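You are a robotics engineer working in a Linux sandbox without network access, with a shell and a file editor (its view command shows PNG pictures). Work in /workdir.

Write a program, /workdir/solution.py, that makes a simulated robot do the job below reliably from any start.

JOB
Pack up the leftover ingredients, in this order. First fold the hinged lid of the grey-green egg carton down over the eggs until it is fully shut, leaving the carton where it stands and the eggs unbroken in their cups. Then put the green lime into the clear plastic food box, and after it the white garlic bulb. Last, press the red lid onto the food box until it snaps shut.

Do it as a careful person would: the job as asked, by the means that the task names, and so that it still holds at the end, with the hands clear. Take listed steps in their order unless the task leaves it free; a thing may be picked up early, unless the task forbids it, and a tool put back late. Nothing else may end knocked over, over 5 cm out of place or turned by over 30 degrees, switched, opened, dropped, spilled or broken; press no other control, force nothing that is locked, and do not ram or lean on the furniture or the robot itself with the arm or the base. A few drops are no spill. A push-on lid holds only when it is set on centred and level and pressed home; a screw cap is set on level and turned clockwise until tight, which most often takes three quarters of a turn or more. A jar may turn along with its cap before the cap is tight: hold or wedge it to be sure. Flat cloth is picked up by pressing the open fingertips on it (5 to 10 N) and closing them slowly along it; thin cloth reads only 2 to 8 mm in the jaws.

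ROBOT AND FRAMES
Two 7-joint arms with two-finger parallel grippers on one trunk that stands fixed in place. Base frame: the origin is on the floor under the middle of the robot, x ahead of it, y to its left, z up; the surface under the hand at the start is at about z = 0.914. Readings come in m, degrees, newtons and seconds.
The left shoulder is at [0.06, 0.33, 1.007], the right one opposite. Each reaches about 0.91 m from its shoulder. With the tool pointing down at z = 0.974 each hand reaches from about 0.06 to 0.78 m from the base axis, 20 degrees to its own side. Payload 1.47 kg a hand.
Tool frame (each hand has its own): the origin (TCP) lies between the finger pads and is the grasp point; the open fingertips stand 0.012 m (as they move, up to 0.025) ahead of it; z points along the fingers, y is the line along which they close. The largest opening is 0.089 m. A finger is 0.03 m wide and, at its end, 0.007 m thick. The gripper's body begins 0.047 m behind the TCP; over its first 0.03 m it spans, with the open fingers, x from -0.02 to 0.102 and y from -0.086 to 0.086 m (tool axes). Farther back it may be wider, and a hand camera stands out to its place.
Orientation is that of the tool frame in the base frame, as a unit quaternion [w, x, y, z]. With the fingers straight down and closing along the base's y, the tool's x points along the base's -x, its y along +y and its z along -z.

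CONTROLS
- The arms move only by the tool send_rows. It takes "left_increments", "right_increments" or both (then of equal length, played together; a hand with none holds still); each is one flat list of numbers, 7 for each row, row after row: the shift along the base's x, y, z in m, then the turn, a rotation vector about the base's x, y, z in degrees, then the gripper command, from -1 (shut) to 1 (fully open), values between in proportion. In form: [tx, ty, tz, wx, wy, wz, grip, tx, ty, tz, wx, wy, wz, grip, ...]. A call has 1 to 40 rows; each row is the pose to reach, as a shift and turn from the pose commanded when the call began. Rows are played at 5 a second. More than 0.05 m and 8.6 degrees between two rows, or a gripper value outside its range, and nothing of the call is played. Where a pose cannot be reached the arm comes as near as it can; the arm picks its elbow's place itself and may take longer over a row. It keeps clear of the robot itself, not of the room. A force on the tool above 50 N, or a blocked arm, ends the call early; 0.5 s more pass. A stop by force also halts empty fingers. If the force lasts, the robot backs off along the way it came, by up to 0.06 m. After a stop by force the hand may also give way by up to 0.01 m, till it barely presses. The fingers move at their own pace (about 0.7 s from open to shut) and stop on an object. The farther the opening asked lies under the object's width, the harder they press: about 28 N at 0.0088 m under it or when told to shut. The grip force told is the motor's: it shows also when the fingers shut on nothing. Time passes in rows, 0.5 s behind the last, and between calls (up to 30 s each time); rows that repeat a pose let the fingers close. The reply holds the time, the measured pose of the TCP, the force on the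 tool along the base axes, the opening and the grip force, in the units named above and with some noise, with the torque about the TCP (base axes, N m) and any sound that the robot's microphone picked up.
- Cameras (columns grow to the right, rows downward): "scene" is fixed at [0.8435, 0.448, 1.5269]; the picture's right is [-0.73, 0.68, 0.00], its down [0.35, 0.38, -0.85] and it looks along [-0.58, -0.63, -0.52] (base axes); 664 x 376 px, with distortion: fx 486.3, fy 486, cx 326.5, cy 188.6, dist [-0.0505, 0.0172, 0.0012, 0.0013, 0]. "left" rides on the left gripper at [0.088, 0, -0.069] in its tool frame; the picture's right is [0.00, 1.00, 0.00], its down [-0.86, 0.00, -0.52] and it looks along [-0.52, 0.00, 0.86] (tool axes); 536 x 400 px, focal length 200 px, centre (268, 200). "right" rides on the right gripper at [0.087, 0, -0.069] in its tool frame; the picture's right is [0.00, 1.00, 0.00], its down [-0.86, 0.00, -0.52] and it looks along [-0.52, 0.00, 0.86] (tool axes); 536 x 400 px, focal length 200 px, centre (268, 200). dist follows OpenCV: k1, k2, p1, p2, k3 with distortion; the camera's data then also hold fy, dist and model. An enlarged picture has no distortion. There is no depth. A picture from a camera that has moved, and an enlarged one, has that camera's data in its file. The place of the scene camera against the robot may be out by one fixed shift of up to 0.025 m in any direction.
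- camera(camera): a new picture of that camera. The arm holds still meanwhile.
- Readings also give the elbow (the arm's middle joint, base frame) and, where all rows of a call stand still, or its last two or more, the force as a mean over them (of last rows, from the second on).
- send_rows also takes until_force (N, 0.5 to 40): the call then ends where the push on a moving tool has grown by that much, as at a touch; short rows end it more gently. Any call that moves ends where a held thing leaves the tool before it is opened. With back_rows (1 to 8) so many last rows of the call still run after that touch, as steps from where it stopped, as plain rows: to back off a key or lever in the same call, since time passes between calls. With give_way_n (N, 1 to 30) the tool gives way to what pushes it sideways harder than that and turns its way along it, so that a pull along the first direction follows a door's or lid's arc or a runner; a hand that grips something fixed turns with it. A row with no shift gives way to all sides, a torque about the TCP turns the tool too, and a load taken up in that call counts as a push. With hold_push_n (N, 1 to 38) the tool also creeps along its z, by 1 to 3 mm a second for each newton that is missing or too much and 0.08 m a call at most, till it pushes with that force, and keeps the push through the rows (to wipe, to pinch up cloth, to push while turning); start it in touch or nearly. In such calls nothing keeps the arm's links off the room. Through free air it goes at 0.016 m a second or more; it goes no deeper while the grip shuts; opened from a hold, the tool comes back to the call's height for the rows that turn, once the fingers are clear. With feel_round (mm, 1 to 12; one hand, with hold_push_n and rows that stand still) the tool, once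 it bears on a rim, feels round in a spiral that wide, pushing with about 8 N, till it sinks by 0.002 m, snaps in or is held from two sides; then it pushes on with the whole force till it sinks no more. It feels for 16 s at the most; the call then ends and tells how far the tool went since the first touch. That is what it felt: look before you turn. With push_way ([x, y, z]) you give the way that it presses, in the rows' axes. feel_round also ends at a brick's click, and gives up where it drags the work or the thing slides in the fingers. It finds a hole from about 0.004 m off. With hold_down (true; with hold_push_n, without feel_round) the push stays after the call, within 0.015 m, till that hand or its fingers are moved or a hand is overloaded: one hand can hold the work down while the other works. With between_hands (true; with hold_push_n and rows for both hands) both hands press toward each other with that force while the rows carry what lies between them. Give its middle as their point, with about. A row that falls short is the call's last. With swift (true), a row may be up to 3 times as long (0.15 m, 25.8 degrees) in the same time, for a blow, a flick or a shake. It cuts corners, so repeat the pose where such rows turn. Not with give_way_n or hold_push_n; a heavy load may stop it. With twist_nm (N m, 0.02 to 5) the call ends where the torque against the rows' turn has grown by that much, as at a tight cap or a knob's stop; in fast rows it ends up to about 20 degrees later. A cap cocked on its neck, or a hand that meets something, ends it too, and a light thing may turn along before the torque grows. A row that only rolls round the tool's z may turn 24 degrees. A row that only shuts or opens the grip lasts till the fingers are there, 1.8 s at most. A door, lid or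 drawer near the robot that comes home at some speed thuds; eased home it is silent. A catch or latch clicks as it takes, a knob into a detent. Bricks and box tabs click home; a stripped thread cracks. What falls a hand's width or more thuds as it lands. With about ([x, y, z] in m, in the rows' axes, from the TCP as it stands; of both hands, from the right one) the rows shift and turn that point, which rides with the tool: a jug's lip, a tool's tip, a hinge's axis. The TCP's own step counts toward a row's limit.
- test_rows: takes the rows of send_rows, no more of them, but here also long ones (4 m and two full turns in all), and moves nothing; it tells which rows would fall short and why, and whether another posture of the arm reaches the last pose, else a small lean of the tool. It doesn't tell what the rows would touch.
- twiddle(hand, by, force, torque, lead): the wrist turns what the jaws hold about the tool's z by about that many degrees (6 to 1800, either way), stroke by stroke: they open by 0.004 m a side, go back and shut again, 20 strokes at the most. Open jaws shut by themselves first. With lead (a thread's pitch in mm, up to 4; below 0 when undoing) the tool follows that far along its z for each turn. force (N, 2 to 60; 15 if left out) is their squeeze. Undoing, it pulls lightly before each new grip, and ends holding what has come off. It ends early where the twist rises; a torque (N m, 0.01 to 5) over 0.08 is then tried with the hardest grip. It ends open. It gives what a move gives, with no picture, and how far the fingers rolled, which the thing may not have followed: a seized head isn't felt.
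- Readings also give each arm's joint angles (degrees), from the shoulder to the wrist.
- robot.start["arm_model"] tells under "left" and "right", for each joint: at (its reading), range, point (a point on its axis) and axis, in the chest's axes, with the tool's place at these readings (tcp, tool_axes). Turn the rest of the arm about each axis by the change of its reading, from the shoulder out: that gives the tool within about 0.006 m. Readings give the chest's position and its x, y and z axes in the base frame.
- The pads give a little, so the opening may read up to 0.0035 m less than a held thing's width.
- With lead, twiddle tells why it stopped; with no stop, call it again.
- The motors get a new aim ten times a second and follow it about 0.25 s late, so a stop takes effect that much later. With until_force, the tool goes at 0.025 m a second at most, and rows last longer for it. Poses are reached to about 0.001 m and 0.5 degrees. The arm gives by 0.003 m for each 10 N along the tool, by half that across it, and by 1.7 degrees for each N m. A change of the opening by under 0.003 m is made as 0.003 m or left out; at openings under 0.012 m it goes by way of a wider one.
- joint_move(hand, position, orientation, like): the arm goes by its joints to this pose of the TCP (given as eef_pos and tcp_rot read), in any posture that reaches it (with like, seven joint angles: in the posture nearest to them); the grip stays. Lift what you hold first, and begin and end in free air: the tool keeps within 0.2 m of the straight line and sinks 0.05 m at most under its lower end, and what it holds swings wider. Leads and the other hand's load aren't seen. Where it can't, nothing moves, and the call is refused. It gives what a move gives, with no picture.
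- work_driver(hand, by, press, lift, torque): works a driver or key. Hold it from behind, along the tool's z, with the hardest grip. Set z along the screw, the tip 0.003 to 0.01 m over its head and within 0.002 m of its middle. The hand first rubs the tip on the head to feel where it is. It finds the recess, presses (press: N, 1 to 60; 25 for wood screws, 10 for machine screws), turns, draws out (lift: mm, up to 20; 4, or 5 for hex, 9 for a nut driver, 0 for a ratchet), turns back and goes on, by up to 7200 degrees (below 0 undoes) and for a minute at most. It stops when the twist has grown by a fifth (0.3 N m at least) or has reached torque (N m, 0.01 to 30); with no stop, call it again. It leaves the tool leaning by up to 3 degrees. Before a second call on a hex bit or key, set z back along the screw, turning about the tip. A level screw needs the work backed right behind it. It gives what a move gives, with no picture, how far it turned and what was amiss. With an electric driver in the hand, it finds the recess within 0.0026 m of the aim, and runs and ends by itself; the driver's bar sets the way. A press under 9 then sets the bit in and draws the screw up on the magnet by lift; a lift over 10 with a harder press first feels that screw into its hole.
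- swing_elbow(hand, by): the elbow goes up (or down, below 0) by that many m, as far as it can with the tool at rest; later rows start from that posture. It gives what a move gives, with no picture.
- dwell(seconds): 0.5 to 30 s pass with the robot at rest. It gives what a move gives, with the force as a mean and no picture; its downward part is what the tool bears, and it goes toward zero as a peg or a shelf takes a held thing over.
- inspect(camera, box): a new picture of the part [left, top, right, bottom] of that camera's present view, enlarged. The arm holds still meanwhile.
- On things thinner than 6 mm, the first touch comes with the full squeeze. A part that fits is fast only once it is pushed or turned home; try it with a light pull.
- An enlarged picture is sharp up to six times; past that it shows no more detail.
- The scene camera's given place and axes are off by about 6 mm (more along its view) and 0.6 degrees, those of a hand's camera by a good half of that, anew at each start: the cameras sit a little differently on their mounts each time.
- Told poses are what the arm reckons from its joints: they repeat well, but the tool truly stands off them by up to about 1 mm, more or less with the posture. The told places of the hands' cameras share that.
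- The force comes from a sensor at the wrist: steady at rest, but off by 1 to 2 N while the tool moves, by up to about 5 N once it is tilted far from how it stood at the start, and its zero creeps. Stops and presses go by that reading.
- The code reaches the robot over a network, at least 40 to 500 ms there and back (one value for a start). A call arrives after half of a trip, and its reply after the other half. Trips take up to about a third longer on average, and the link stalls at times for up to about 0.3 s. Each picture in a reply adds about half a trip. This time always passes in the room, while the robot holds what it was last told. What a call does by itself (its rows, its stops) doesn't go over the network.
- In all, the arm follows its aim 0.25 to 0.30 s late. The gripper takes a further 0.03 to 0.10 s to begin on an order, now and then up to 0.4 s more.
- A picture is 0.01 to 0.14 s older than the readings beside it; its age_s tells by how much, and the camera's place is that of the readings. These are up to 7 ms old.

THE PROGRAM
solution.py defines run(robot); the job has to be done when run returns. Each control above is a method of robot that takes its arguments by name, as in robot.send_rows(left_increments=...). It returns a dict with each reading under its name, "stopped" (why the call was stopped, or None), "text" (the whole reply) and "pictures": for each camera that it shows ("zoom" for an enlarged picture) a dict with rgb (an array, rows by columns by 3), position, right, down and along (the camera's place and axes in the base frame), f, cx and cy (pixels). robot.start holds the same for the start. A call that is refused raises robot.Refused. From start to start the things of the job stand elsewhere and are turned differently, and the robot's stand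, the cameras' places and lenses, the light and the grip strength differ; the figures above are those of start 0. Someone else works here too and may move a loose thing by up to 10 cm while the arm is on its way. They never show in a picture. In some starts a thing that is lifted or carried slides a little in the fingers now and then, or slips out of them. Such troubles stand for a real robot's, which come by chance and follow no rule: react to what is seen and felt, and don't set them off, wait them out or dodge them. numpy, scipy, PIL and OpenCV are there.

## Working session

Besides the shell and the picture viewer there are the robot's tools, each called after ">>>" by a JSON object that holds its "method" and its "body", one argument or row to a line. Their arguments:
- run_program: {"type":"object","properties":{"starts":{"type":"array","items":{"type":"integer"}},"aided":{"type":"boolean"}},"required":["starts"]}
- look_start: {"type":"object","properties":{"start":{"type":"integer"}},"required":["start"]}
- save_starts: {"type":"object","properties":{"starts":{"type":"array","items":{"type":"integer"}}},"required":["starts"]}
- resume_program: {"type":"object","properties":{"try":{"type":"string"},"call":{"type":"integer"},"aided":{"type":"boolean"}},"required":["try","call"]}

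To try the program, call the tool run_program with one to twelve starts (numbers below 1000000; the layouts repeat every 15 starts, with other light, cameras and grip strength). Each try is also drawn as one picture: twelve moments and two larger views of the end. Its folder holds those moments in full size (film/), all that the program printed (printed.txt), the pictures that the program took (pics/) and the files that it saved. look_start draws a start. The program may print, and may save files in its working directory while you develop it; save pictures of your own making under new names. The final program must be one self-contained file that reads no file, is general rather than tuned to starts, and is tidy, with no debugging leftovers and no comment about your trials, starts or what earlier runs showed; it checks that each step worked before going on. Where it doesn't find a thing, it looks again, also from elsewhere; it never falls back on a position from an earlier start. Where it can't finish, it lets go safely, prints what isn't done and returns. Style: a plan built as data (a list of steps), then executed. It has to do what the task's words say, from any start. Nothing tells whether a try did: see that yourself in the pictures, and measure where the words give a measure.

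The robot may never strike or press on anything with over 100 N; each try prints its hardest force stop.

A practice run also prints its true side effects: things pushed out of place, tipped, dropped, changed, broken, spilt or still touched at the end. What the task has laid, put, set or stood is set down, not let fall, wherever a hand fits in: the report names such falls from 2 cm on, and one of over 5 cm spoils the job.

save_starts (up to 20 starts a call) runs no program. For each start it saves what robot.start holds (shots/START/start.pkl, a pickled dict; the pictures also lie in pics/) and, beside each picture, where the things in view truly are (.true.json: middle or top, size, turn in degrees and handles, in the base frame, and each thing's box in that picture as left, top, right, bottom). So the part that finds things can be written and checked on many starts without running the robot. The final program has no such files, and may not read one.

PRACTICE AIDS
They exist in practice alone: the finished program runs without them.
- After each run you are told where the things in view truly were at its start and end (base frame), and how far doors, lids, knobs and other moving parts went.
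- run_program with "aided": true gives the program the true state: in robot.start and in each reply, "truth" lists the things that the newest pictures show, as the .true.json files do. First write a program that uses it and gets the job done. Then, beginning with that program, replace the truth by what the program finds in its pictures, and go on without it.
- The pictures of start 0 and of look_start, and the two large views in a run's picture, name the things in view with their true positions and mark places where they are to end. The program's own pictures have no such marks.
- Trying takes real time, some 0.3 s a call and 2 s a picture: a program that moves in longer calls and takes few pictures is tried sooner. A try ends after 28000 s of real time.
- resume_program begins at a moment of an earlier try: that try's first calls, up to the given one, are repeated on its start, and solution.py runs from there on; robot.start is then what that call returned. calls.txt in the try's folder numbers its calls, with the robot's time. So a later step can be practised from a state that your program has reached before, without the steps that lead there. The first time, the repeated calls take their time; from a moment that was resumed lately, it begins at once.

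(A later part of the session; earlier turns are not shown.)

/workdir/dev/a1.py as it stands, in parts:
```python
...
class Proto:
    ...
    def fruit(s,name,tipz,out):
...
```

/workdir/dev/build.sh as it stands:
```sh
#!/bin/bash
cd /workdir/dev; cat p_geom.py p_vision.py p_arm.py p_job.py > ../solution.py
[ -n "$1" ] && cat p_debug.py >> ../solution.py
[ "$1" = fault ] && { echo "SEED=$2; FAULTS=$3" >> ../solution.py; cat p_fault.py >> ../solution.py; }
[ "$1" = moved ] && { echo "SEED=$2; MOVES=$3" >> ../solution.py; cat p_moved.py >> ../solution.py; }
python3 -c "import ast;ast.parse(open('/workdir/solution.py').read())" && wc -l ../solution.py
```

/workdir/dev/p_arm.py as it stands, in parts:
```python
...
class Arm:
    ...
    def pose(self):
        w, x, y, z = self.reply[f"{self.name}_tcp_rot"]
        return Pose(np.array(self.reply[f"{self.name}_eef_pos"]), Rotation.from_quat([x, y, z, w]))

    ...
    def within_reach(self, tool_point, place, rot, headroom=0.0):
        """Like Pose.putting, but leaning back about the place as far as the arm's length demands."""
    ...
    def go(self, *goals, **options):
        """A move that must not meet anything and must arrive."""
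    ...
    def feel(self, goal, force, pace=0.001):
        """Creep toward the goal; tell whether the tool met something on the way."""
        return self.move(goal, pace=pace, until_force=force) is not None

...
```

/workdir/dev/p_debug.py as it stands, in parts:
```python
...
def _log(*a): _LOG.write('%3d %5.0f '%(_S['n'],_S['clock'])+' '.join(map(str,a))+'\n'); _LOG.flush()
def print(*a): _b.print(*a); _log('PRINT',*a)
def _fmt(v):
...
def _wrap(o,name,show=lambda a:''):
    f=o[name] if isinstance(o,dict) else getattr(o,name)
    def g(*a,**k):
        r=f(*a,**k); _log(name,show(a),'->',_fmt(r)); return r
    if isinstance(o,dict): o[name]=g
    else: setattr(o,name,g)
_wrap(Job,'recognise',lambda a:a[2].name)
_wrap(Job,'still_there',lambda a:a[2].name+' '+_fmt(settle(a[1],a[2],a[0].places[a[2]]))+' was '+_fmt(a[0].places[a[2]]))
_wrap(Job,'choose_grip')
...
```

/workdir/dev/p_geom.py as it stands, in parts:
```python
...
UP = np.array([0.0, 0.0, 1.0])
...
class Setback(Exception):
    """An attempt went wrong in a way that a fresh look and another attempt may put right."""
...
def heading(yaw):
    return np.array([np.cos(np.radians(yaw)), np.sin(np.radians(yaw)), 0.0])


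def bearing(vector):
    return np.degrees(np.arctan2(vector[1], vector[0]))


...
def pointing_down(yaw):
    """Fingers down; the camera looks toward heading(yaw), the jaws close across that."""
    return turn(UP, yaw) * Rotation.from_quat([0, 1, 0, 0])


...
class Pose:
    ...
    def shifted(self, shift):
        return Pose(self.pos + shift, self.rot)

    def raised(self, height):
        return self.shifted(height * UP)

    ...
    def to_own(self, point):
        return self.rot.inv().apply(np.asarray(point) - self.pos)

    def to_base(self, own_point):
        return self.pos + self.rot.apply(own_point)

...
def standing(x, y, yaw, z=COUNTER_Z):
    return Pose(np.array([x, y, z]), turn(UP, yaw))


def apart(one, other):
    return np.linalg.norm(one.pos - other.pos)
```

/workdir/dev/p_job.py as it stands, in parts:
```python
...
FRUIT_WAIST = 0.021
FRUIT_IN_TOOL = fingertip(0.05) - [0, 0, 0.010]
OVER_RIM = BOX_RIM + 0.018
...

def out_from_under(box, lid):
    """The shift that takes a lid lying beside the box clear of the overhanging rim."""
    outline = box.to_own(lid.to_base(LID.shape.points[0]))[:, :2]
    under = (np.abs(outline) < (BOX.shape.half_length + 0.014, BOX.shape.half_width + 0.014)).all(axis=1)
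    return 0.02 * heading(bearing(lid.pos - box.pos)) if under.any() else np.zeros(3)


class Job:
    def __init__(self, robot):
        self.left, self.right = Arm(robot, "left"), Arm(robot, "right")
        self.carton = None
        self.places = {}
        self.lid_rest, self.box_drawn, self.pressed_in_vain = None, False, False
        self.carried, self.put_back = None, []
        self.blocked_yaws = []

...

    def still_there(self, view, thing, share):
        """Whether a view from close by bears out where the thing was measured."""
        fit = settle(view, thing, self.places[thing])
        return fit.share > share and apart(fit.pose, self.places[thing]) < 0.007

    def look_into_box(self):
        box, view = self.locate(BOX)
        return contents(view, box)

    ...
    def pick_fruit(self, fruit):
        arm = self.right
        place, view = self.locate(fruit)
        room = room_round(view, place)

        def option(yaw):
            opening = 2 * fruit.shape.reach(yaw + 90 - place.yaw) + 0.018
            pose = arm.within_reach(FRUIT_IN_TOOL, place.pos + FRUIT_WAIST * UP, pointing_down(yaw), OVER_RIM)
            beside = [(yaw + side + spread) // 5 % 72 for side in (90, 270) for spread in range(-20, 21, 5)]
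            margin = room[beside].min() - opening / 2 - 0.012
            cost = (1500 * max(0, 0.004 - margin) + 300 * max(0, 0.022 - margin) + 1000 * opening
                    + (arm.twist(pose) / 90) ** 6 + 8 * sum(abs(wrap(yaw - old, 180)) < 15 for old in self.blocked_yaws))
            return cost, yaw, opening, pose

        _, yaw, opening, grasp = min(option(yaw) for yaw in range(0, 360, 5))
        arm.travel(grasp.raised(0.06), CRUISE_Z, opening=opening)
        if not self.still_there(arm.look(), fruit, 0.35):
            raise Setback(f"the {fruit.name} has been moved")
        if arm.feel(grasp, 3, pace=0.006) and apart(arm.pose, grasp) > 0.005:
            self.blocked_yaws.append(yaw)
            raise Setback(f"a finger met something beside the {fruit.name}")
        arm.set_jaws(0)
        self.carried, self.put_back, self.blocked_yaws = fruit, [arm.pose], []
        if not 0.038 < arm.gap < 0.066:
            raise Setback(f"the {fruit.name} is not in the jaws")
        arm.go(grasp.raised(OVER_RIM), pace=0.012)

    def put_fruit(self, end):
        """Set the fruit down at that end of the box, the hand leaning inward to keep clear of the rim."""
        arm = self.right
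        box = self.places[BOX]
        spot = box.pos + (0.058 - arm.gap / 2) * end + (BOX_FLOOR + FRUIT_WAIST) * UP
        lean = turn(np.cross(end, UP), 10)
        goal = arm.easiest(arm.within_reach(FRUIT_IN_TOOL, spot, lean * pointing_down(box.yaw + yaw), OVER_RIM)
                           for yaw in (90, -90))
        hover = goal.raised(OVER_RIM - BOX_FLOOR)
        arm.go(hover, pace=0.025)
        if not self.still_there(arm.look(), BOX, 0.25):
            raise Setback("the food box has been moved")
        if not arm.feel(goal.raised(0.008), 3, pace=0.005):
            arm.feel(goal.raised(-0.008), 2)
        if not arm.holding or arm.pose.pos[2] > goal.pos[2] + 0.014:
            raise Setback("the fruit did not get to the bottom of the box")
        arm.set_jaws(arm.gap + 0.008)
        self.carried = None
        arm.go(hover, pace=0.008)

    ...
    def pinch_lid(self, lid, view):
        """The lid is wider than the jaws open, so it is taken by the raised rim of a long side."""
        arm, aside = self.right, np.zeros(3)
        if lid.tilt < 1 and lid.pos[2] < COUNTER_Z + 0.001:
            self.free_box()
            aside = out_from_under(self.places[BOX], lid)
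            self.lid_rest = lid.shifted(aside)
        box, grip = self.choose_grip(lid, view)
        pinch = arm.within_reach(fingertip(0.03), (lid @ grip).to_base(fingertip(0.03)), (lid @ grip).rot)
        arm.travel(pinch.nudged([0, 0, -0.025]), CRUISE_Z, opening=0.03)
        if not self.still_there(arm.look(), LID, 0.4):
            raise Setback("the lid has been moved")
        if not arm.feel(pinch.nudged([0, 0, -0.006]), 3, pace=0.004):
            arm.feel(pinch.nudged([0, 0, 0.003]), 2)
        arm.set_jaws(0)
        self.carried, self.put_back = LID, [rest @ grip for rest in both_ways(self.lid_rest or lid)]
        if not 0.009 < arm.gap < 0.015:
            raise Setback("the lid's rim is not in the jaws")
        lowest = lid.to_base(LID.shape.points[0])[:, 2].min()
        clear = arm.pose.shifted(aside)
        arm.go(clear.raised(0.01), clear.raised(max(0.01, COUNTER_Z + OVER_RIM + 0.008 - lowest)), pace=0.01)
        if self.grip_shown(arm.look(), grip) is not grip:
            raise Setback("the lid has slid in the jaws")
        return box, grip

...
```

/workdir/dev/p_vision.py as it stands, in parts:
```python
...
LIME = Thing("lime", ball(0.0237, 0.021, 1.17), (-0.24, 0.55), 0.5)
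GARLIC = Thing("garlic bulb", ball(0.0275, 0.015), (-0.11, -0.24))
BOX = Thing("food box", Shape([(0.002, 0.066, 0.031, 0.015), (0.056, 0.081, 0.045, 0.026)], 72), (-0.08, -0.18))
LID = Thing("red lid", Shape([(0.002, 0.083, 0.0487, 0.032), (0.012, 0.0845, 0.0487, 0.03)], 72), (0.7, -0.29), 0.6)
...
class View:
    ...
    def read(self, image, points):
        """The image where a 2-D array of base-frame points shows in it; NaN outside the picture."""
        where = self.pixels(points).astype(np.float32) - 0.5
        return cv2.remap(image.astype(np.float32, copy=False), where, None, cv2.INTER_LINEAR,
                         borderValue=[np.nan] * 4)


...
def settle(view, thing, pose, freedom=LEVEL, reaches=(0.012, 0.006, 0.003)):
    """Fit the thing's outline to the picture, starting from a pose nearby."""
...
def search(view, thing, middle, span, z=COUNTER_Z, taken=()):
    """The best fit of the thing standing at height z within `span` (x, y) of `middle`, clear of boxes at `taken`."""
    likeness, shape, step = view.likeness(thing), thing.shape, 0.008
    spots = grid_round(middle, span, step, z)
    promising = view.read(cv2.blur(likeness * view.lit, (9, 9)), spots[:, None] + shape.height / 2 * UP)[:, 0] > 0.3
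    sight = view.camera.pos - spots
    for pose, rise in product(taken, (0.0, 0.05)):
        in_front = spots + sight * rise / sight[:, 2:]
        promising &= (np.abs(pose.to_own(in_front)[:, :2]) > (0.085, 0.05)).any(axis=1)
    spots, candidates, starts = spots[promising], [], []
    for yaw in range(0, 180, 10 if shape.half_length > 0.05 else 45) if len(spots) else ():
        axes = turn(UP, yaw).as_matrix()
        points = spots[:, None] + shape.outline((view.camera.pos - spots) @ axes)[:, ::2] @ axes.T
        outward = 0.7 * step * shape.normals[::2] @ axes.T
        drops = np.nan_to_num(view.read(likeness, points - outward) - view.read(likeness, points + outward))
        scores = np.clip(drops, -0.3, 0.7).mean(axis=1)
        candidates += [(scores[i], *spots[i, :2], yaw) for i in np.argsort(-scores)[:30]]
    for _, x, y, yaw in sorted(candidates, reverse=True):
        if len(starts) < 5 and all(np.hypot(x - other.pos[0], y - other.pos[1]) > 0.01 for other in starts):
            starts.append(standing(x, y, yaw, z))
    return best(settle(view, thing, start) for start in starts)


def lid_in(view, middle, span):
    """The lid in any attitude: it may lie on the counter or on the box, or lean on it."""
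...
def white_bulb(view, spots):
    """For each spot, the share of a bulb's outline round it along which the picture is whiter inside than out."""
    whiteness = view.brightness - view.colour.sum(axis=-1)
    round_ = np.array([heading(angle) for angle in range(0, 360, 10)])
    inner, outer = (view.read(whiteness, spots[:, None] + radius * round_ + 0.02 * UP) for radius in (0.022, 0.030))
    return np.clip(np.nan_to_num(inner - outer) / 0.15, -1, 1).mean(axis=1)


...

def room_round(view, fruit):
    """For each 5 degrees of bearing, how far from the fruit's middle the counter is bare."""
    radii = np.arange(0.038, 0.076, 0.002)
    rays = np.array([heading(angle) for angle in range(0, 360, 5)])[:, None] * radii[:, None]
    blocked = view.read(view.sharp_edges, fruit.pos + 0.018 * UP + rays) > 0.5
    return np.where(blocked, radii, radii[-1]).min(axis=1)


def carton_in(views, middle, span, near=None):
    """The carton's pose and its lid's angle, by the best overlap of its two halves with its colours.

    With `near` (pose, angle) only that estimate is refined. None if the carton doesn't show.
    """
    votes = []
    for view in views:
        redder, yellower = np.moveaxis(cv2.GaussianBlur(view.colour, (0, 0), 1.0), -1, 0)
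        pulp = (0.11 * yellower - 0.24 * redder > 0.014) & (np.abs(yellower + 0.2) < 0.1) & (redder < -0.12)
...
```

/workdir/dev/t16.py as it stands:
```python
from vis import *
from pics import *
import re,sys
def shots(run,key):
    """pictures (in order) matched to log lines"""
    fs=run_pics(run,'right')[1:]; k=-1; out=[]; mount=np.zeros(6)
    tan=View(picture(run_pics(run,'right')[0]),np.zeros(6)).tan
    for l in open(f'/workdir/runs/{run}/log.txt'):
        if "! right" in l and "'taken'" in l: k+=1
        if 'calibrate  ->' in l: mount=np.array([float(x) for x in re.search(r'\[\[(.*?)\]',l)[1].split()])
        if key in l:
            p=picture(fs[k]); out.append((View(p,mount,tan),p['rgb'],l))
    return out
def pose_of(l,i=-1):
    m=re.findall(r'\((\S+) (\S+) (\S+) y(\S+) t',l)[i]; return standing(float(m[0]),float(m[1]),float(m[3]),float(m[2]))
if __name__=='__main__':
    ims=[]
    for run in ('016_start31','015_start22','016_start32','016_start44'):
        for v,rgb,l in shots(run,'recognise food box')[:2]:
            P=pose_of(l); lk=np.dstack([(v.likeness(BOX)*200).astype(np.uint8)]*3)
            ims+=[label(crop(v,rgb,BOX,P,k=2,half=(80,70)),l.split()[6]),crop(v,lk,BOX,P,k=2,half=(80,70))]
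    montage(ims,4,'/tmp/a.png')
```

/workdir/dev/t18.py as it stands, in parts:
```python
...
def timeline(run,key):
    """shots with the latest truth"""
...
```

```bash
cd /workdir/dev; python3 - <<'E'
s=open('p_vision.py').read()
s=s.replace('''    promising = view.read(cv2.blur(likeness * view.lit, (9, 9)), spots[:, None] + shape.height / 2 * UP)[:, 0] > 0.3
''','''    probes = 0.7 * shape.half_width * circle(60) + shape.height / 2 * UP
    promising = view.read(cv2.blur(likeness * view.lit, (5, 5)), spots[:, None] + probes).mean(axis=1) > 0.3
''')
s=s.replace('''    round_ = np.array([heading(angle) for angle in range(0, 360, 10)])
    inner, outer = (view.read(whiteness, spots[:, None] + radius * round_ + 0.02 * UP) for radius in (0.022, 0.030))
''','''    inner, outer = (view.read(whiteness, spots[:, None] + radius * circle(10) + 0.02 * UP) for radius in (0.022, 0.030))
''')
old=s[s.index("def room_round"):s.index("def carton_in")]
new='''def within_rim(box, points, margin=0.0):
    """Which of the points lie, seen from above, inside the box's rim or within that margin of it."""
    own = box.to_own(points.reshape(-1, 3)).reshape(points.shape)
    return (np.abs(own[..., :2]) < (BOX.shape.half_length + margin, BOX.shape.half_width + margin)).all(axis=-1)


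def room_round(view, fruit, box):
    """For each 5 degrees of bearing, how far from the fruit's middle the counter is bare."""
    radii = np.arange(0.038, 0.076, 0.002)
    rays = fruit.pos + 0.018 * UP + circle(5)[:, None] * radii[:, None]
    blocked = (view.read(view.sharp_edges, rays) > 0.5) | within_rim(box, rays)
    return np.where(blocked, radii, radii[-1]).min(axis=1)


'''
s=s.replace(old,new)
open('p_vision.py','w').write(s)
s=open('p_geom.py').read()
s=s.replace('''def bearing(vector):''','''def circle(step):
    return np.array([heading(yaw) for yaw in range(0, 360, step)])


def bearing(vector):''')
open('p_geom.py','w').write(s)

s=open('p_job.py').read()
old=s[s.index("def out_from_under"):s.index("class Job:")]
new='''def out_from_under(box, thing, pose):
    """The shift that takes a thing lying beside the box clear of the overhanging rim."""
    under = within_rim(box, pose.to_base(thing.shape.points.reshape(-1, 3)), 0.014).any()
    return 0.02 * heading(bearing(pose.pos - box.pos)) if under else np.zeros(3)


'''
s=s.replace(old,new).replace("out_from_under(self.places[BOX], lid)","out_from_under(self.places[BOX], LID, lid)")
old=s[s.index("    def still_there"):s.index("    def look_into_box")]
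new='''    def confirm(self, view, thing, share):
        """Check from close by that the thing is where it was measured; a place measured twice over is trusted."""
        place, doubted = self.places[thing], self.doubted.get(thing)
        fit = settle(view, thing, place)
        if (fit.share < share or apart(fit.pose, place) > 0.007) and not (doubted and apart(doubted, place) < 0.004):
            self.doubted[thing] = place
            raise Setback(f"the {thing.name} has been moved")

'''
s=s.replace(old,new)
import re
s,n=re.subn(r'        if not self\.still_there\((.*)\):\n            raise Setback\(.*has been moved"\)\n',r'        self.confirm(\1)\n',s); print(n)
s=s.replace("        self.places = {}\n","        self.places, self.doubted = {}, {}\n")
s=s.replace('''        room = room_round(view, place)
''','''        room, aside = room_round(view, place, self.places[BOX]), out_from_under(self.places[BOX], fruit, place)
        waist = place.pos + FRUIT_WAIST * UP + aside / 4
''')
s=s.replace("arm.within_reach(FRUIT_IN_TOOL, place.pos + FRUIT_WAIST * UP, pointing_down(yaw), OVER_RIM)","arm.within_reach(FRUIT_IN_TOOL, waist, pointing_down(yaw), OVER_RIM)")
s=s.replace("self.carried, self.put_back, self.blocked_yaws = fruit, [arm.pose], []","self.carried, self.put_back, self.blocked_yaws = fruit, [arm.pose.shifted(aside)], []")
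s=s.replace("        arm.go(grasp.raised(OVER_RIM), pace=0.012)\n","        arm.go(*[grasp.shifted(aside).raised(height) for height in (0.006, OVER_RIM)], pace=0.012)\n")
s=s.replace('''        if not arm.feel(goal.raised(0.008), 3, pace=0.005):
            arm.feel(goal.raised(-0.008), 2)
        if not arm.holding or arm.pose.pos[2] > goal.pos[2] + 0.014:''','''        touched = arm.feel(goal.raised(0.008), 3, pace=0.005) or arm.feel(goal.raised(-0.008), 2)
        if not (touched and arm.holding and arm.pose.pos[2] < goal.pos[2] + 0.014):''')
open('p_job.py','w').write(s)
s=open('p_debug.py').read()
s=s.replace("_wrap(Job,'still_there',lambda a:a[2].name+' '+_fmt(settle(a[1],a[2],a[0].places[a[2]]))+' was '+_fmt(a[0].places[a[2]]))",
"_cf=Job.confirm\ndef _confirm(self,v,t,s):\n    _log('still_there',t.name,_fmt(settle(v,t,self.places[t])),'was',_fmt(self.places[t])); return _cf(self,v,t,s)\nJob.confirm=_confirm")
open('p_debug.py','w').write(s)
E
grep -n "confirm\|still_there" p_job.py
cat > t25.py <<'E'
# re-run recognise on all logged views, compare with the logged result
from t18 import *
import sys,time
from multiprocessing import Pool
def one(run):
    out=[]
    for name,thing in (('food box',BOX),('lime',LIME),('garlic bulb',GARLIC),('red lid',LID)):
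        for v,rgb,l,T,prev in timeline(run,'recognise '+name):
            if 'None' in l: continue
            old=float(l.split('->')[1].split()[0]); p=pose_of(l); wide=v.camera.pos[2]>1.25
            if old<0.4: continue
            taken=[standing(0.48,0.18,90)]*0
            f=lid_in(v,p.pos,(0.06,0.06)) if thing is LID else search(v,thing,p.pos,(0.06,0.06))
            d=apart(f.pose,p) if f.pose else 9
            if abs(f.share-old)>0.06 or d>0.004: out.append('%s %s %s wide=%d old %.2f new %.2f d %.3f at %s'%(run,l.split()[0],name,wide,old,f.share,d,p.pos[:2].round(2)))
            else: out.append(None)
    return out
runs=sorted(r for r in os.listdir('../runs') if r[:3] in ('024','026'))
with Pool(6) as P: R=sum(P.map(one,runs),[])
print(len(R)); print('\n'.join([r for r in R if r][:70]))
E
time python3 t25.py
```

```text
5
88:    def confirm(self, view, thing, share):
197:        self.confirm(arm.look(), fruit, 0.35)
217:        self.confirm(arm.look(), BOX, 0.25)
294:        self.confirm(arm.look(), LID, 0.4)
314:        self.confirm(view, BOX, 0.15)
333:        self.confirm(arm.look(), LID, 0.35)
540
024_start203 16 lime wide=1 old 0.91 new 0.98 d 0.001 at [ 0.67 -0.02]
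024_start205 16 lime wide=1 old 0.85 new 0.99 d 0.002 at [ 0.45 -0.23]
024_start208 17 garlic bulb wide=1 old 0.50 new 0.52 d 0.009 at [ 0.62 -0.45]
026_start102 16 lime wide=1 old 0.89 new 0.83 d 0.002 at [ 0.67 -0.26]
026_start104 41 food box wide=0 old 0.43 new 0.89 d 0.026 at [ 0.61 -0.26]
026_start104 43 food box wide=0 old 0.43 new 0.92 d 0.020 at [ 0.63 -0.3 ]
026_start104 45 food box wide=0 old 0.44 new 0.86 d 0.021 at [ 0.61 -0.27]
026_start104 55 food box wide=1 old 0.50 new 0.78 d 0.018 at [ 0.61 -0.27]
026_start104 57 food box wide=0 old 0.47 new 0.89 d 0.022 at [ 0.63 -0.31]
026_start104 59 food box wide=0 old 0.45 new 0.92 d 0.021 at [ 0.61 -0.27]
026_start104 61 food box wide=0 old 0.43 new 0.84 d 0.021 at [ 0.63 -0.31]
026_start104 75 food box wide=1 old 0.50 new 0.79 d 0.019 at [ 0.61 -0.27]
026_start104 77 food box wide=0 old 0.44 new 0.95 d 0.030 at [ 0.61 -0.26]
026_start104 79 food box wide=0 old 0.48 new 0.91 d 0.019 at [ 0.63 -0.3 ]
026_start104 81 food box wide=0 old 0.50 new 0.90 d 0.021 at [ 0.61 -0.27]
026_start104 97 food box wide=1 old 0.52 new 0.79 d 0.018 at [ 0.61 -0.27]
026_start104 99 food box wide=0 old 0.43 new 0.88 d 0.021 at [ 0.63 -0.31]
026_start104 101 food box wide=0 old 0.45 new 0.88 d 0.021 at [ 0.61 -0.27]
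026_start104 103 food box wide=0 old 0.42 new 0.85 d 0.021 at [ 0.63 -0.31]
026_start104 119 food box wide=1 old 0.48 new 0.81 d 0.019 at [ 0.61 -0.27]
026_start104 131 food box wide=1 old 0.45 new 0.72 d 0.029 at [ 0.61 -0.26]
026_start104 133 food box wide=0 old 0.49 new 0.93 d 0.020 at [ 0.63 -0.3 ]
026_start104 135 food box wide=0 old 0.46 new 0.92 d 0.021 at [ 0.61 -0.27]
026_start104 137 food box wide=0 old 0.47 new 0.93 d 0.021 at [ 0.63 -0.31]
026_start104 139 food box wide=1 old 0.52 new 0.81 d 0.018 at [ 0.61 -0.27]
026_start104 141 food box wide=0 old 0.42 new 0.92 d 0.030 at [ 0.61 -0.26]
026_start104 143 food box wide=0 old 0.46 new 0.91 d 0.019 at [ 0.63 -0.3 ]
026_start104 145 food box wide=0 old 0.50 new 0.89 d 0.021 at [ 0.61 -0.27]
026_start104 161 food box wide=1 old 0.51 new 0.80 d 0.018 at [ 0.61 -0.27]
026_start104 163 food box wide=0 old 0.42 new 0.88 d 0.022 at [ 0.63 -0.31]
026_start104 165 food box wide=0 old 0.50 new 0.93 d 0.021 at [ 0.61 -0.27]
026_start104 167 food box wide=0 old 0.42 new 0.83 d 0.030 at [ 0.61 -0.26]
026_start104 183 food box wide=1 old 0.51 new 0.80 d 0.019 at [ 0.61 -0.27]
026_start104 185 food box wide=0 old 0.45 new 0.87 d 0.022 at [ 0.63 -0.31]
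026_start104 190 food box wide=0 old 0.49 new 0.91 d 0.025 at [ 0.61 -0.26]
026_start104 192 food box wide=0 old 0.42 new 0.87 d 0.020 at [ 0.63 -0.31]
026_start104 194 food box wide=0 old 0.44 new 0.88 d 0.021 at [ 0.61 -0.27]
026_start104 204 food box wide=1 old 0.50 new 0.79 d 0.018 at [ 0.61 -0.27]
026_start104 206 food box wide=0 old 0.44 new 0.86 d 0.021 at [ 0.63 -0.31]
026_start104 208 food box wide=0 old 0.48 new 0.92 d 0.021 at [ 0.61 -0.27]
026_start104 210 food box wide=0 old 0.49 new 0.93 d 0.021 at [ 0.63 -0.31]
026_start104 226 food box wide=1 old 0.51 new 0.81 d 0.019 at [ 0.61 -0.27]
026_start104 228 food box wide=0 old 0.41 new 0.89 d 0.030 at [ 0.61 -0.26]
026_start104 230 food box wide=0 old 0.45 new 0.91 d 0.018 at [ 0.63 -0.3 ]
026_start104 232 food box wide=0 old 0.46 new 0.92 d 0.022 at [ 0.61 -0.27]
026_start104 248 food box wide=1 old 0.49 new 0.81 d 0.019 at [ 0.61 -0.27]
026_start104 250 food box wide=0 old 0.45 new 0.90 d 0.030 at [ 0.61 -0.26]
026_start104 252 food box wide=0 old 0.47 new 0.93 d 0.019 at [ 0.63 -0.3 ]
026_start104 254 food box wide=0 old 0.48 new 0.91 d 0.021 at [ 0.61 -0.27]
026_start104 270 food box wide=1 old 0.51 new 0.81 d 0.018 at [ 0.61 -0.27]
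026_start104 272 food box wide=0 old 0.41 new 0.91 d 0.030 at [ 0.61 -0.26]
026_start104 274 food box wide=0 old 0.48 new 0.93 d 0.019 at [ 0.63 -0.3 ]
026_start104 277 food box wide=0 old 0.50 new 0.88 d 0.021 at [ 0.61 -0.27]
026_start104 287 food box wide=1 old 0.45 new 0.75 d 0.029 at [ 0.61 -0.26]
026_start104 289 food box wide=0 old 0.49 new 0.91 d 0.019 at [ 0.63 -0.3 ]
026_start104 291 food box wide=0 old 0.52 new 0.91 d 0.021 at [ 0.61 -0.27]
026_start104 293 food box wide=0 old 0.46 new 0.93 d 0.021 at [ 0.63 -0.31]
026_start104 295 food box wide=1 old 0.51 new 0.81 d 0.018 at [ 0.61 -0.27]
026_start104 314 food box wide=1 old 0.51 new 0.80 d 0.018 at [ 0.61 -0.27]
026_start104 316 food box wide=0 old 0.43 new 0.95 d 0.030 at [ 0.61 -0.26]
026_start104 318 food box wide=0 old 0.46 new 0.88 d 0.019 at [ 0.63 -0.3 ]
026_start104 320 food box wide=0 old 0.49 new 0.92 d 0.021 at [ 0.61 -0.27]
026_start104 336 food box wide=1 old 0.49 new 0.79 d 0.018 at [ 0.61 -0.27]
026_start104 338 food box wide=0 old 0.45 new 0.90 d 0.022 at [ 0.63 -0.31]
026_start104 18 red lid wide=0 old 0.99 new 0.99 d 0.005 at [ 0.37 -0.32]
026_start107 39 food box wide=0 old 0.54 new 0.73 d 0.003 at [ 0.61 -0.13]
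026_start107 41 food box wide=0 old 0.57 new 0.73 d 0.001 at [ 0.61 -0.13]
026_start107 16 lime wide=1 old 0.97 new 0.86 d 0.001 at [ 0.48 -0.02]
026_start108 17 food box wide=1 old 0.53 new 0.55 d 0.004 at [ 0.64 -0.1 ]
real	0m41.905s
user	1m17.977s
sys	0m1.526s
```

```bash
cd /workdir/dev; sed -i 's/place, doubted = self.places\[thing\], self.doubted.get(thing)/place, doubted = self.places[thing], self.doubted.pop(thing, None)/' p_job.py; ./build.sh fault 5 "['lime','garlic bulb','lid']; SCATTER=0"
```

```text
1069 ../solution.py
```

>>> {"method": "run_program", "body": {
  "starts": [95,103,104,109,110,111,112,113,114,115,116,117],
  "aided": true
}}

```text
start 95: the program ran to its end; ended at 732 s after 338 calls; force stops 0; side effects: none; picture: runs/027_start95/film.png
truly, at the start (base frame, m): egg box lid middle [0.543, 0.18, 1.007], turned to 75.0 degrees (shut 0.0, open 150.0); lime middle [0.579, -0.311, 0.937], turned -87.0 degrees; food box middle [0.61, -0.065, 0.944], turned -84.0 degrees; garlic bulb middle [0.398, -0.222, 0.94], turned 97.0 degrees; egg middle [0.455, 0.18, 0.947], turned 180.0 degrees; egg middle [0.455, 0.23, 0.947], turned 180.0 degrees; egg middle [0.505, 0.18, 0.947], turned 180.0 degrees; egg box middle [0.48, 0.18, 0.931], turned -90.0 degrees; egg middle [0.505, 0.23, 0.947], turned 180.0 degrees; lid middle [0.37, -0.064, 0.922], turned -90.0 degrees
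truly, at the end (base frame, m): egg box lid middle [0.48, 0.18, 0.973], turned to -0.0 degrees (shut 0.0, open 150.0); lime middle [0.617, -0.108, 0.94], turned -162.0 degrees; food box middle [0.61, -0.066, 0.944], turned -84.0 degrees; garlic bulb middle [0.612, -0.032, 0.944], turned 56.0 degrees; egg box middle [0.48, 0.18, 0.931], turned -90.0 degrees
truly, parts that move: egg box lid turns from 0 (shut) to 150 (open) degrees: 75 at the start, -0 to 75 on the way, -0 at the end
put the lime into the food box: the right hand did not get through: the held thing left the tool
put the garlic bulb into the food box: the right hand did not get through: the held thing left the tool
put the garlic bulb into the food box: the garlic bulb has been moved
press the red lid onto the food box: the right hand did not get through: the held thing left the tool
press the red lid onto the food box: the red lid is not in sight
press the red lid onto the food box: the red lid is not in sight
press the red lid onto the food box: the red lid is not in sight
press the red lid onto the food box: the right hand did not get through: it fell short
press the red lid onto the food box: the red lid is not in sight
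press the red lid onto the food box: the red lid is not in sight
press the red lid onto the food box: the red lid is not in sight
press the red lid onto the food box: the red lid is not in sight
press the red lid onto the food box: the red lid is not in sight
press the red lid onto the food box: the red lid is not in sight
press the red lid onto the food box: the red lid is not in sight
Not done: press the red lid onto the food box

start 103: the program ran to its end; ended at 207 s after 115 calls; force stops 0; side effects: none; picture: runs/027_start103/film.png
truly, at the start (base frame, m): egg box lid middle [0.543, 0.13, 1.007], turned to 75.0 degrees (shut 0.0, open 150.0); lime middle [0.608, -0.281, 0.937], turned 97.0 degrees; food box middle [0.527, -0.141, 0.944], turned -115.0 degrees; garlic bulb middle [0.63, -0.455, 0.94], turned 118.0 degrees; lid middle [0.37, -0.293, 0.922], turned -90.0 degrees
truly, at the end (base frame, m): egg box lid middle [0.48, 0.13, 0.973], turned to -0.0 degrees (shut 0.0, open 150.0); food box middle [0.52, -0.137, 0.944], turned -116.0 degrees; lid middle [0.52, -0.137, 0.973], turned -116.0 degrees; egg box middle [0.48, 0.13, 0.931], turned -90.0 degrees
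truly, parts that move: egg box lid turns from 0 (shut) to 150 (open) degrees: 75 at the start, -0 to 75 on the way, -0 at the end
put the lime into the food box: the right hand did not get through: the held thing left the tool
put the garlic bulb into the food box: the fruit did not get to the bottom of the box
press the red lid onto the food box: the right hand did not get through: the held thing left the tool
All done.

start 104: the program ran to its end; ended at 209 s after 107 calls; force stops 0; side effects: none; picture: runs/027_start104/film.png
truly, at the start (base frame, m): egg box lid middle [0.543, 0.13, 1.007], turned to 75.0 degrees (shut 0.0, open 150.0); lime middle [0.457, -0.408, 0.937], turned -89.0 degrees; food box middle [0.621, -0.287, 0.944], turned -69.0 degrees; garlic bulb middle [0.551, -0.469, 0.94], turned -121.0 degrees; egg middle [0.455, 0.13, 0.947], turned 180.0 degrees; egg middle [0.505, 0.13, 0.947], turned 180.0 degrees; egg middle [0.455, 0.18, 0.947], turned 180.0 degrees; egg box middle [0.48, 0.13, 0.931], turned -90.0 degrees; egg middle [0.505, 0.18, 0.947], turned 180.0 degrees; lid middle [0.37, -0.315, 0.922], turned -90.0 degrees
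truly, at the end (base frame, m): egg box lid middle [0.48, 0.13, 0.973], turned to -0.0 degrees (shut 0.0, open 150.0); food box middle [0.624, -0.285, 0.944], turned -69.0 degrees; lid middle [0.624, -0.285, 0.973], turned -69.0 degrees; burner cap middle [0.87, -0.248, 0.929], turned -90.0 degrees; egg box middle [0.48, 0.13, 0.931], turned -90.0 degrees; wok side grate middle [1.007, -0.247, 0.927], turned -90.0 degrees
truly, parts that move: egg box lid turns from 0 (shut) to 150 (open) degrees: 75 at the start, -0 to 75 on the way, -0 at the end
put the lime into the food box: the fruit did not get to the bottom of the box
put the garlic bulb into the food box: the right hand did not get through: the held thing left the tool
press the red lid onto the food box: the right hand did not get through: the held thing left the tool
All done.

start 109: the program ran to its end; ended at 244 s after 145 calls; force stops 0; side effects: none; picture: runs/027_start109/film.png
truly, at the start (base frame, m): egg box lid middle [0.493, 0.18, 1.007], turned to 75.0 degrees (shut 0.0, open 150.0); lime middle [0.559, -0.238, 0.937], turned 152.0 degrees; food box middle [0.532, 0.002, 0.944], turned 178.0 degrees; garlic bulb middle [0.505, -0.377, 0.94], turned 62.0 degrees; egg middle [0.405, 0.18, 0.947], turned 180.0 degrees; egg middle [0.405, 0.23, 0.947], turned 180.0 degrees; egg middle [0.455, 0.18, 0.947], turned 180.0 degrees; lid middle [0.357, -0.1, 0.922], turned -90.0 degrees; egg box middle [0.43, 0.18, 0.931], turned -90.0 degrees; egg middle [0.455, 0.23, 0.947], turned 180.0 degrees
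truly, at the end (base frame, m): egg box lid middle [0.43, 0.18, 0.973], turned to -0.0 degrees (shut 0.0, open 150.0); lime middle [0.486, 0.022, 0.939], turned 88.0 degrees; food box middle [0.53, 0.014, 0.944], turned 175.0 degrees; lid middle [0.53, 0.014, 0.973], turned 175.0 degrees; egg box middle [0.43, 0.18, 0.931], turned -90.0 degrees; burner cap middle [0.82, -0.198, 0.929], turned -90.0 degrees; oval serving platter middle [0.882, 0.114, 0.996], turned -97.0 degrees; big wooden board middle [0.908, 0.099, 0.96], turned -90.0 degrees
truly, parts that move: egg box lid turns from 0 (shut) to 150 (open) degrees: 75 at the start, -0 to 75 on the way, -0 at the end
put the lime into the food box: the right hand did not get through: the held thing left the tool
put the garlic bulb into the food box: the fruit did not get to the bottom of the box
press the red lid onto the food box: the right hand did not get through: the held thing left the tool
press the red lid onto the food box: the lid's rim is not in the jaws
press the red lid onto the food box: the lid has slid in the jaws
All done.

start 110: the program ran to its end; ended at 704 s after 406 calls; force stops 0; side effects: none; picture: runs/027_start110/film.png
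truly, at the start (base frame, m): egg box lid middle [0.543, 0.18, 1.007], turned to 75.0 degrees (shut 0.0, open 150.0); lime middle [0.579, -0.311, 0.937], turned -87.0 degrees; food box middle [0.61, -0.065, 0.944], turned -84.0 degrees; garlic bulb middle [0.398, -0.222, 0.94], turned 97.0 degrees; egg middle [0.455, 0.18, 0.947], turned 180.0 degrees; egg middle [0.455, 0.23, 0.947], turned 180.0 degrees; egg middle [0.505, 0.18, 0.947], turned 180.0 degrees; egg box middle [0.48, 0.18, 0.931], turned -90.0 degrees; egg middle [0.505, 0.23, 0.947], turned 180.0 degrees; lid middle [0.37, -0.064, 0.922], turned -90.0 degrees
truly, at the end (base frame, m): egg box lid middle [0.48, 0.18, 0.973], turned to -0.0 degrees (shut 0.0, open 150.0); lime middle [0.616, -0.104, 0.94], turned -160.0 degrees; food box middle [0.61, -0.065, 0.944], turned -84.0 degrees; garlic bulb middle [0.612, -0.032, 0.944], turned 48.0 degrees; egg box middle [0.48, 0.18, 0.931], turned -90.0 degrees
truly, parts that move: egg box lid turns from 0 (shut) to 150 (open) degrees: 75 at the start, -0 to 75 on the way, -0 at the end
put the lime into the food box: the right hand did not get through: the held thing left the tool
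put the garlic bulb into the food box: the right hand did not get through: the held thing left the tool
press the red lid onto the food box: the right hand did not get through: the held thing left the tool
press the red lid onto the food box: the red lid is not in sight
press the red lid onto the food box: the red lid is not in sight
press the red lid onto the food box: the red lid is not in sight
press the red lid onto the food box: the red lid is not in sight
press the red lid onto the food box: the red lid is not in sight
press the red lid onto the food box: the red lid is not in sight
press the red lid onto the food box: the red lid is not in sight
press the red lid onto the food box: the red lid is not in sight
press the red lid onto the food box: the red lid is not in sight
press the red lid onto the food box: the red lid is not in sight
press the red lid onto the food box: the red lid is not in sight
Not done: press the red lid onto the food box

start 111: the program ran to its end; ended at 237 s after 125 calls; force stops 0; side effects: none; picture: runs/027_start111/film.png
truly, at the start (base frame, m): egg box lid middle [0.593, 0.13, 1.007], turned to 75.0 degrees (shut 0.0, open 150.0); lime middle [0.538, -0.449, 0.937], turned -105.0 degrees; food box middle [0.61, -0.205, 0.944], turned -133.0 degrees; garlic bulb middle [0.714, -0.377, 0.94], turned 63.0 degrees; lid middle [0.42, -0.185, 0.922], turned -90.0 degrees; egg middle [0.505, 0.13, 0.947], turned 180.0 degrees; egg middle [0.505, 0.18, 0.947], turned 180.0 degrees; egg box middle [0.53, 0.13, 0.931], turned -90.0 degrees; egg middle [0.555, 0.13, 0.947], turned 180.0 degrees; egg middle [0.555, 0.18, 0.947], turned 180.0 degrees
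truly, at the end (base frame, m): egg box lid middle [0.53, 0.13, 0.973], turned to -0.0 degrees (shut 0.0, open 150.0); food box middle [0.61, -0.212, 0.944], turned -133.0 degrees; lid middle [0.61, -0.212, 0.973], turned -133.0 degrees; egg box middle [0.53, 0.13, 0.931], turned -90.0 degrees; burner cap middle [0.92, -0.248, 0.929], turned -90.0 degrees
truly, parts that move: egg box lid turns from 0 (shut) to 150 (open) degrees: 75 at the start, -0 to 75 on the way, -0 at the end
put the lime into the food box: the right hand did not get through: the held thing left the tool
put the garlic bulb into the food box: the fruit did not get to the bottom of the box
press the red lid onto the food box: the right hand did not get through: the held thing left the tool
press the red lid onto the food box: the lid did not slip over the rim
All done.

start 112: the program ran to its end; ended at 234 s after 133 calls; force stops 0; side effects: none; picture: runs/027_start112/film.png
truly, at the start (base frame, m): egg box lid middle [0.543, 0.23, 1.007], turned to 75.0 degrees (shut 0.0, open 150.0); lime middle [0.404, -0.388, 0.937], turned -118.0 degrees; food box middle [0.62, -0.135, 0.944], turned 29.0 degrees; garlic bulb middle [0.551, -0.341, 0.94], turned -153.0 degrees; egg middle [0.455, 0.23, 0.947], turned 180.0 degrees; egg middle [0.505, 0.23, 0.947], turned 180.0 degrees; egg middle [0.455, 0.28, 0.947], turned 180.0 degrees; egg box middle [0.48, 0.23, 0.931], turned -90.0 degrees; lid middle [0.37, -0.196, 0.922], turned -90.0 degrees; egg middle [0.505, 0.28, 0.947], turned 180.0 degrees
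truly, at the end (base frame, m): egg box lid middle [0.48, 0.23, 0.973], turned to -0.0 degrees (shut 0.0, open 150.0); lid middle [0.611, -0.14, 0.973], turned -151.0 degrees; burner cap middle [0.87, -0.148, 0.929], turned -90.0 degrees; egg box middle [0.48, 0.23, 0.931], turned -90.0 degrees; wok side grate middle [1.007, -0.147, 0.927], turned -90.0 degrees; oval serving platter middle [0.932, 0.164, 0.996], turned -97.0 degrees
truly, parts that move: egg box lid turns from 0 (shut) to 150 (open) degrees: 75 at the start, -0 to 75 on the way, -0 at the end
put the lime into the food box: the right hand did not get through: the held thing left the tool
put the garlic bulb into the food box: the right hand did not get through: the held thing left the tool
press the red lid onto the food box: the right hand did not get through: the held thing left the tool
press the red lid onto the food box: the lid did not snap
press the red lid onto the food box: the lid's rim is not in the jaws
All done.

start 113: the program ran to its end; ended at 552 s after 249 calls; force stops 0; side effects: none; picture: runs/027_start113/film.png
truly, at the start (base frame, m): egg box lid middle [0.543, 0.23, 1.007], turned to 75.0 degrees (shut 0.0, open 150.0); lime middle [0.665, -0.019, 0.937], turned 66.0 degrees; food box middle [0.523, 0.036, 0.944], turned 82.0 degrees; garlic bulb middle [0.51, -0.151, 0.94], turned -15.0 degrees; egg middle [0.455, 0.23, 0.947], turned 180.0 degrees; egg middle [0.455, 0.28, 0.947], turned 180.0 degrees; egg middle [0.505, 0.23, 0.947], turned 180.0 degrees; egg box middle [0.48, 0.23, 0.931], turned -90.0 degrees; egg middle [0.505, 0.28, 0.947], turned 180.0 degrees; lid middle [0.37, 0.0, 0.922], turned -90.0 degrees
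truly, at the end (base frame, m): egg box lid middle [0.48, 0.23, 0.973], turned to -0.0 degrees (shut 0.0, open 150.0); lime middle [0.517, 0.003, 0.942], turned 44.0 degrees; food box middle [0.523, 0.036, 0.944], turned 82.0 degrees; garlic bulb middle [0.502, -0.014, 0.987], turned -40.0 degrees; egg box middle [0.48, 0.23, 0.931], turned -90.0 degrees
truly, parts that move: egg box lid turns from 0 (shut) to 150 (open) degrees: 75 at the start, -0 to 75 on the way, -0 at the end
put the lime into the food box: a finger met something beside the lime
put the lime into the food box: the fruit did not get to the bottom of the box
put the garlic bulb into the food box: the right hand did not get through: the held thing left the tool
press the red lid onto the food box: the right hand did not get through: the held thing left the tool
press the red lid onto the food box: the red lid is not in sight
press the red lid onto the food box: the red lid is not in sight
press the red lid onto the food box: the red lid is not in sight
press the red lid onto the food box: the red lid is not in sight
press the red lid onto the food box: the red lid is not in sight
press the red lid onto the food box: the red lid is not in sight
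press the red lid onto the food box: the red lid is not in sight
press the red lid onto the food box: the right hand did not get through: it fell short
press the red lid onto the food box: the red lid is not in sight
press the red lid onto the food box: the right hand did not get through: it fell short
press the red lid onto the food box: the red lid is not in sight
Not done: press the red lid onto the food box

start 114: the program ran to its end; ended at 225 s after 122 calls; force stops 0; side effects: none; picture: runs/027_start114/film.png
truly, at the start (base frame, m): egg box lid middle [0.493, 0.13, 1.007], turned to 75.0 degrees (shut 0.0, open 150.0); lime middle [0.489, -0.462, 0.937], turned -105.0 degrees; food box middle [0.388, -0.051, 0.944], turned 1.0 degrees; garlic bulb middle [0.497, -0.146, 0.94], turned -84.0 degrees; egg middle [0.405, 0.13, 0.947], turned 180.0 degrees; egg middle [0.455, 0.13, 0.947], turned 180.0 degrees; egg middle [0.405, 0.18, 0.947], turned 180.0 degrees; egg middle [0.455, 0.18, 0.947], turned 180.0 degrees; egg box middle [0.43, 0.13, 0.931], turned -90.0 degrees; lid middle [0.239, -0.15, 0.922], turned -90.0 degrees
truly, at the end (base frame, m): egg box lid middle [0.43, 0.13, 0.973], turned to -0.0 degrees (shut 0.0, open 150.0); food box middle [0.382, -0.057, 0.944], turned 0.0 degrees; lid middle [0.382, -0.057, 0.973], turned -179.0 degrees; egg box middle [0.43, 0.13, 0.931], turned -90.0 degrees
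truly, parts that move: egg box lid turns from 0 (shut) to 150 (open) degrees: 75 at the start, -0 to 75 on the way, -0 at the end
put the lime into the food box: the right hand did not get through: the held thing left the tool
put the garlic bulb into the food box: the right hand did not get through: the held thing left the tool
press the red lid onto the food box: the right hand did not get through: the held thing left the tool
All done.

start 115: the program ran to its end; ended at 293 s after 165 calls; force stops 0; side effects: none; picture: runs/027_start115/film.png
truly, at the start (base frame, m): egg box lid middle [0.543, 0.23, 1.007], turned to 75.0 degrees (shut 0.0, open 150.0); lime middle [0.45, -0.232, 0.937], turned 35.0 degrees; food box middle [0.6, -0.102, 0.944], turned 168.0 degrees; garlic bulb middle [0.658, -0.304, 0.94], turned -35.0 degrees; lid middle [0.315, -0.05, 0.922], turned -90.0 degrees; egg middle [0.455, 0.23, 0.947], turned 180.0 degrees; egg middle [0.455, 0.281, 0.947], turned 180.0 degrees; egg middle [0.505, 0.23, 0.947], turned 180.0 degrees; egg box middle [0.48, 0.23, 0.931], turned -90.0 degrees; egg middle [0.505, 0.281, 0.947], turned 180.0 degrees
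truly, at the end (base frame, m): egg box lid middle [0.48, 0.23, 0.973], turned to -0.0 degrees (shut 0.0, open 150.0); lid middle [0.595, -0.096, 0.973], turned 168.0 degrees; burner cap middle [0.87, -0.148, 0.929], turned -90.0 degrees; egg box middle [0.48, 0.23, 0.931], turned -90.0 degrees; wok side grate middle [1.008, -0.147, 0.927], turned -90.0 degrees
truly, parts that move: egg box lid turns from 0 (shut) to 150 (open) degrees: 75 at the start, -0 to 75 on the way, -0 at the end
put the lime into the food box: the right hand did not get through: the held thing left the tool
put the garlic bulb into the food box: the right hand did not get through: the held thing left the tool
press the red lid onto the food box: the right hand did not get through: the held thing left the tool
press the red lid onto the food box: the lid leaned on the box
All done.

start 116: the program ran to its end; ended at 325 s after 194 calls; force stops 0; side effects: none; picture: runs/027_start116/film.png
truly, at the start (base frame, m): egg box lid middle [0.493, 0.23, 1.007], turned to 75.0 degrees (shut 0.0, open 150.0); lime middle [0.564, -0.374, 0.937], turned 148.0 degrees; food box middle [0.548, -0.133, 0.944], turned 156.0 degrees; garlic bulb middle [0.546, -0.277, 0.94], turned -11.0 degrees; egg middle [0.405, 0.23, 0.947], turned 180.0 degrees; egg middle [0.455, 0.23, 0.947], turned 180.0 degrees; egg box middle [0.43, 0.23, 0.931], turned -90.0 degrees; egg middle [0.405, 0.28, 0.947], turned 180.0 degrees; egg middle [0.455, 0.28, 0.947], turned 180.0 degrees; lid middle [0.32, -0.152, 0.922], turned -90.0 degrees
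truly, at the end (base frame, m): egg box lid middle [0.43, 0.23, 0.973], turned to -0.0 degrees (shut 0.0, open 150.0); food box middle [0.542, -0.14, 0.944], turned 155.0 degrees; lid middle [0.542, -0.14, 0.973], turned 155.0 degrees; burner cap middle [0.82, -0.148, 0.929], turned -90.0 degrees; egg box middle [0.43, 0.23, 0.931], turned -90.0 degrees
truly, parts that move: egg box lid turns from 0 (shut) to 150 (open) degrees: 75 at the start, -0 to 75 on the way, -0 at the end
put the lime into the food box: the right hand did not get through: the held thing left the tool
put the garlic bulb into the food box: the fruit did not get to the bottom of the box
press the red lid onto the food box: the right hand did not get through: the held thing left the tool
press the red lid onto the food box: the lid's rim is not in the jaws
press the red lid onto the food box: the lid's rim is not in the jaws
press the red lid onto the food box: the lid's rim is not in the jaws
press the red lid onto the food box: the lid's rim is not in the jaws
press the red lid onto the food box: the lid's rim is not in the jaws
press the red lid onto the food box: the lid's rim is not in the jaws
All done.

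start 117: the program ran to its end; ended at 332 s after 143 calls; force stops 0; side effects: none; picture: runs/027_start117/film.png
truly, at the start (base frame, m): egg box lid middle [0.593, 0.18, 1.007], turned to 75.0 degrees (shut 0.0, open 150.0); lime middle [0.659, -0.251, 0.937], turned -20.0 degrees; food box middle [0.594, -0.068, 0.944], turned -19.0 degrees; garlic bulb middle [0.683, -0.39, 0.94], turned 25.0 degrees; lid middle [0.42, -0.225, 0.922], turned -90.0 degrees; egg middle [0.505, 0.18, 0.947], turned 180.0 degrees; egg middle [0.505, 0.231, 0.947], turned 180.0 degrees; egg box middle [0.53, 0.18, 0.931], turned -90.0 degrees; egg middle [0.555, 0.18, 0.947], turned 180.0 degrees; egg middle [0.555, 0.231, 0.947], turned 180.0 degrees
truly, at the end (base frame, m): egg box lid middle [0.53, 0.18, 0.973], turned to -0.0 degrees (shut 0.0, open 150.0); food box middle [0.593, -0.063, 0.944], turned -25.0 degrees; lid middle [0.593, -0.063, 0.973], turned 155.0 degrees; egg box middle [0.53, 0.18, 0.931], turned -90.0 degrees; burner cap middle [0.92, -0.198, 0.929], turned -90.0 degrees
truly, parts that move: egg box lid turns from 0 (shut) to 150 (open) degrees: 75 at the start, -0 to 75 on the way, -0 at the end
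put the lime into the food box: the right hand did not get through: the held thing left the tool
put the garlic bulb into the food box: the right hand did not get through: the held thing left the tool
put the garlic bulb into the food box: the garlic bulb has been moved
press the red lid onto the food box: the right hand did not get through: the held thing left the tool
press the red lid onto the food box: the lid leaned on the box
All done.
```

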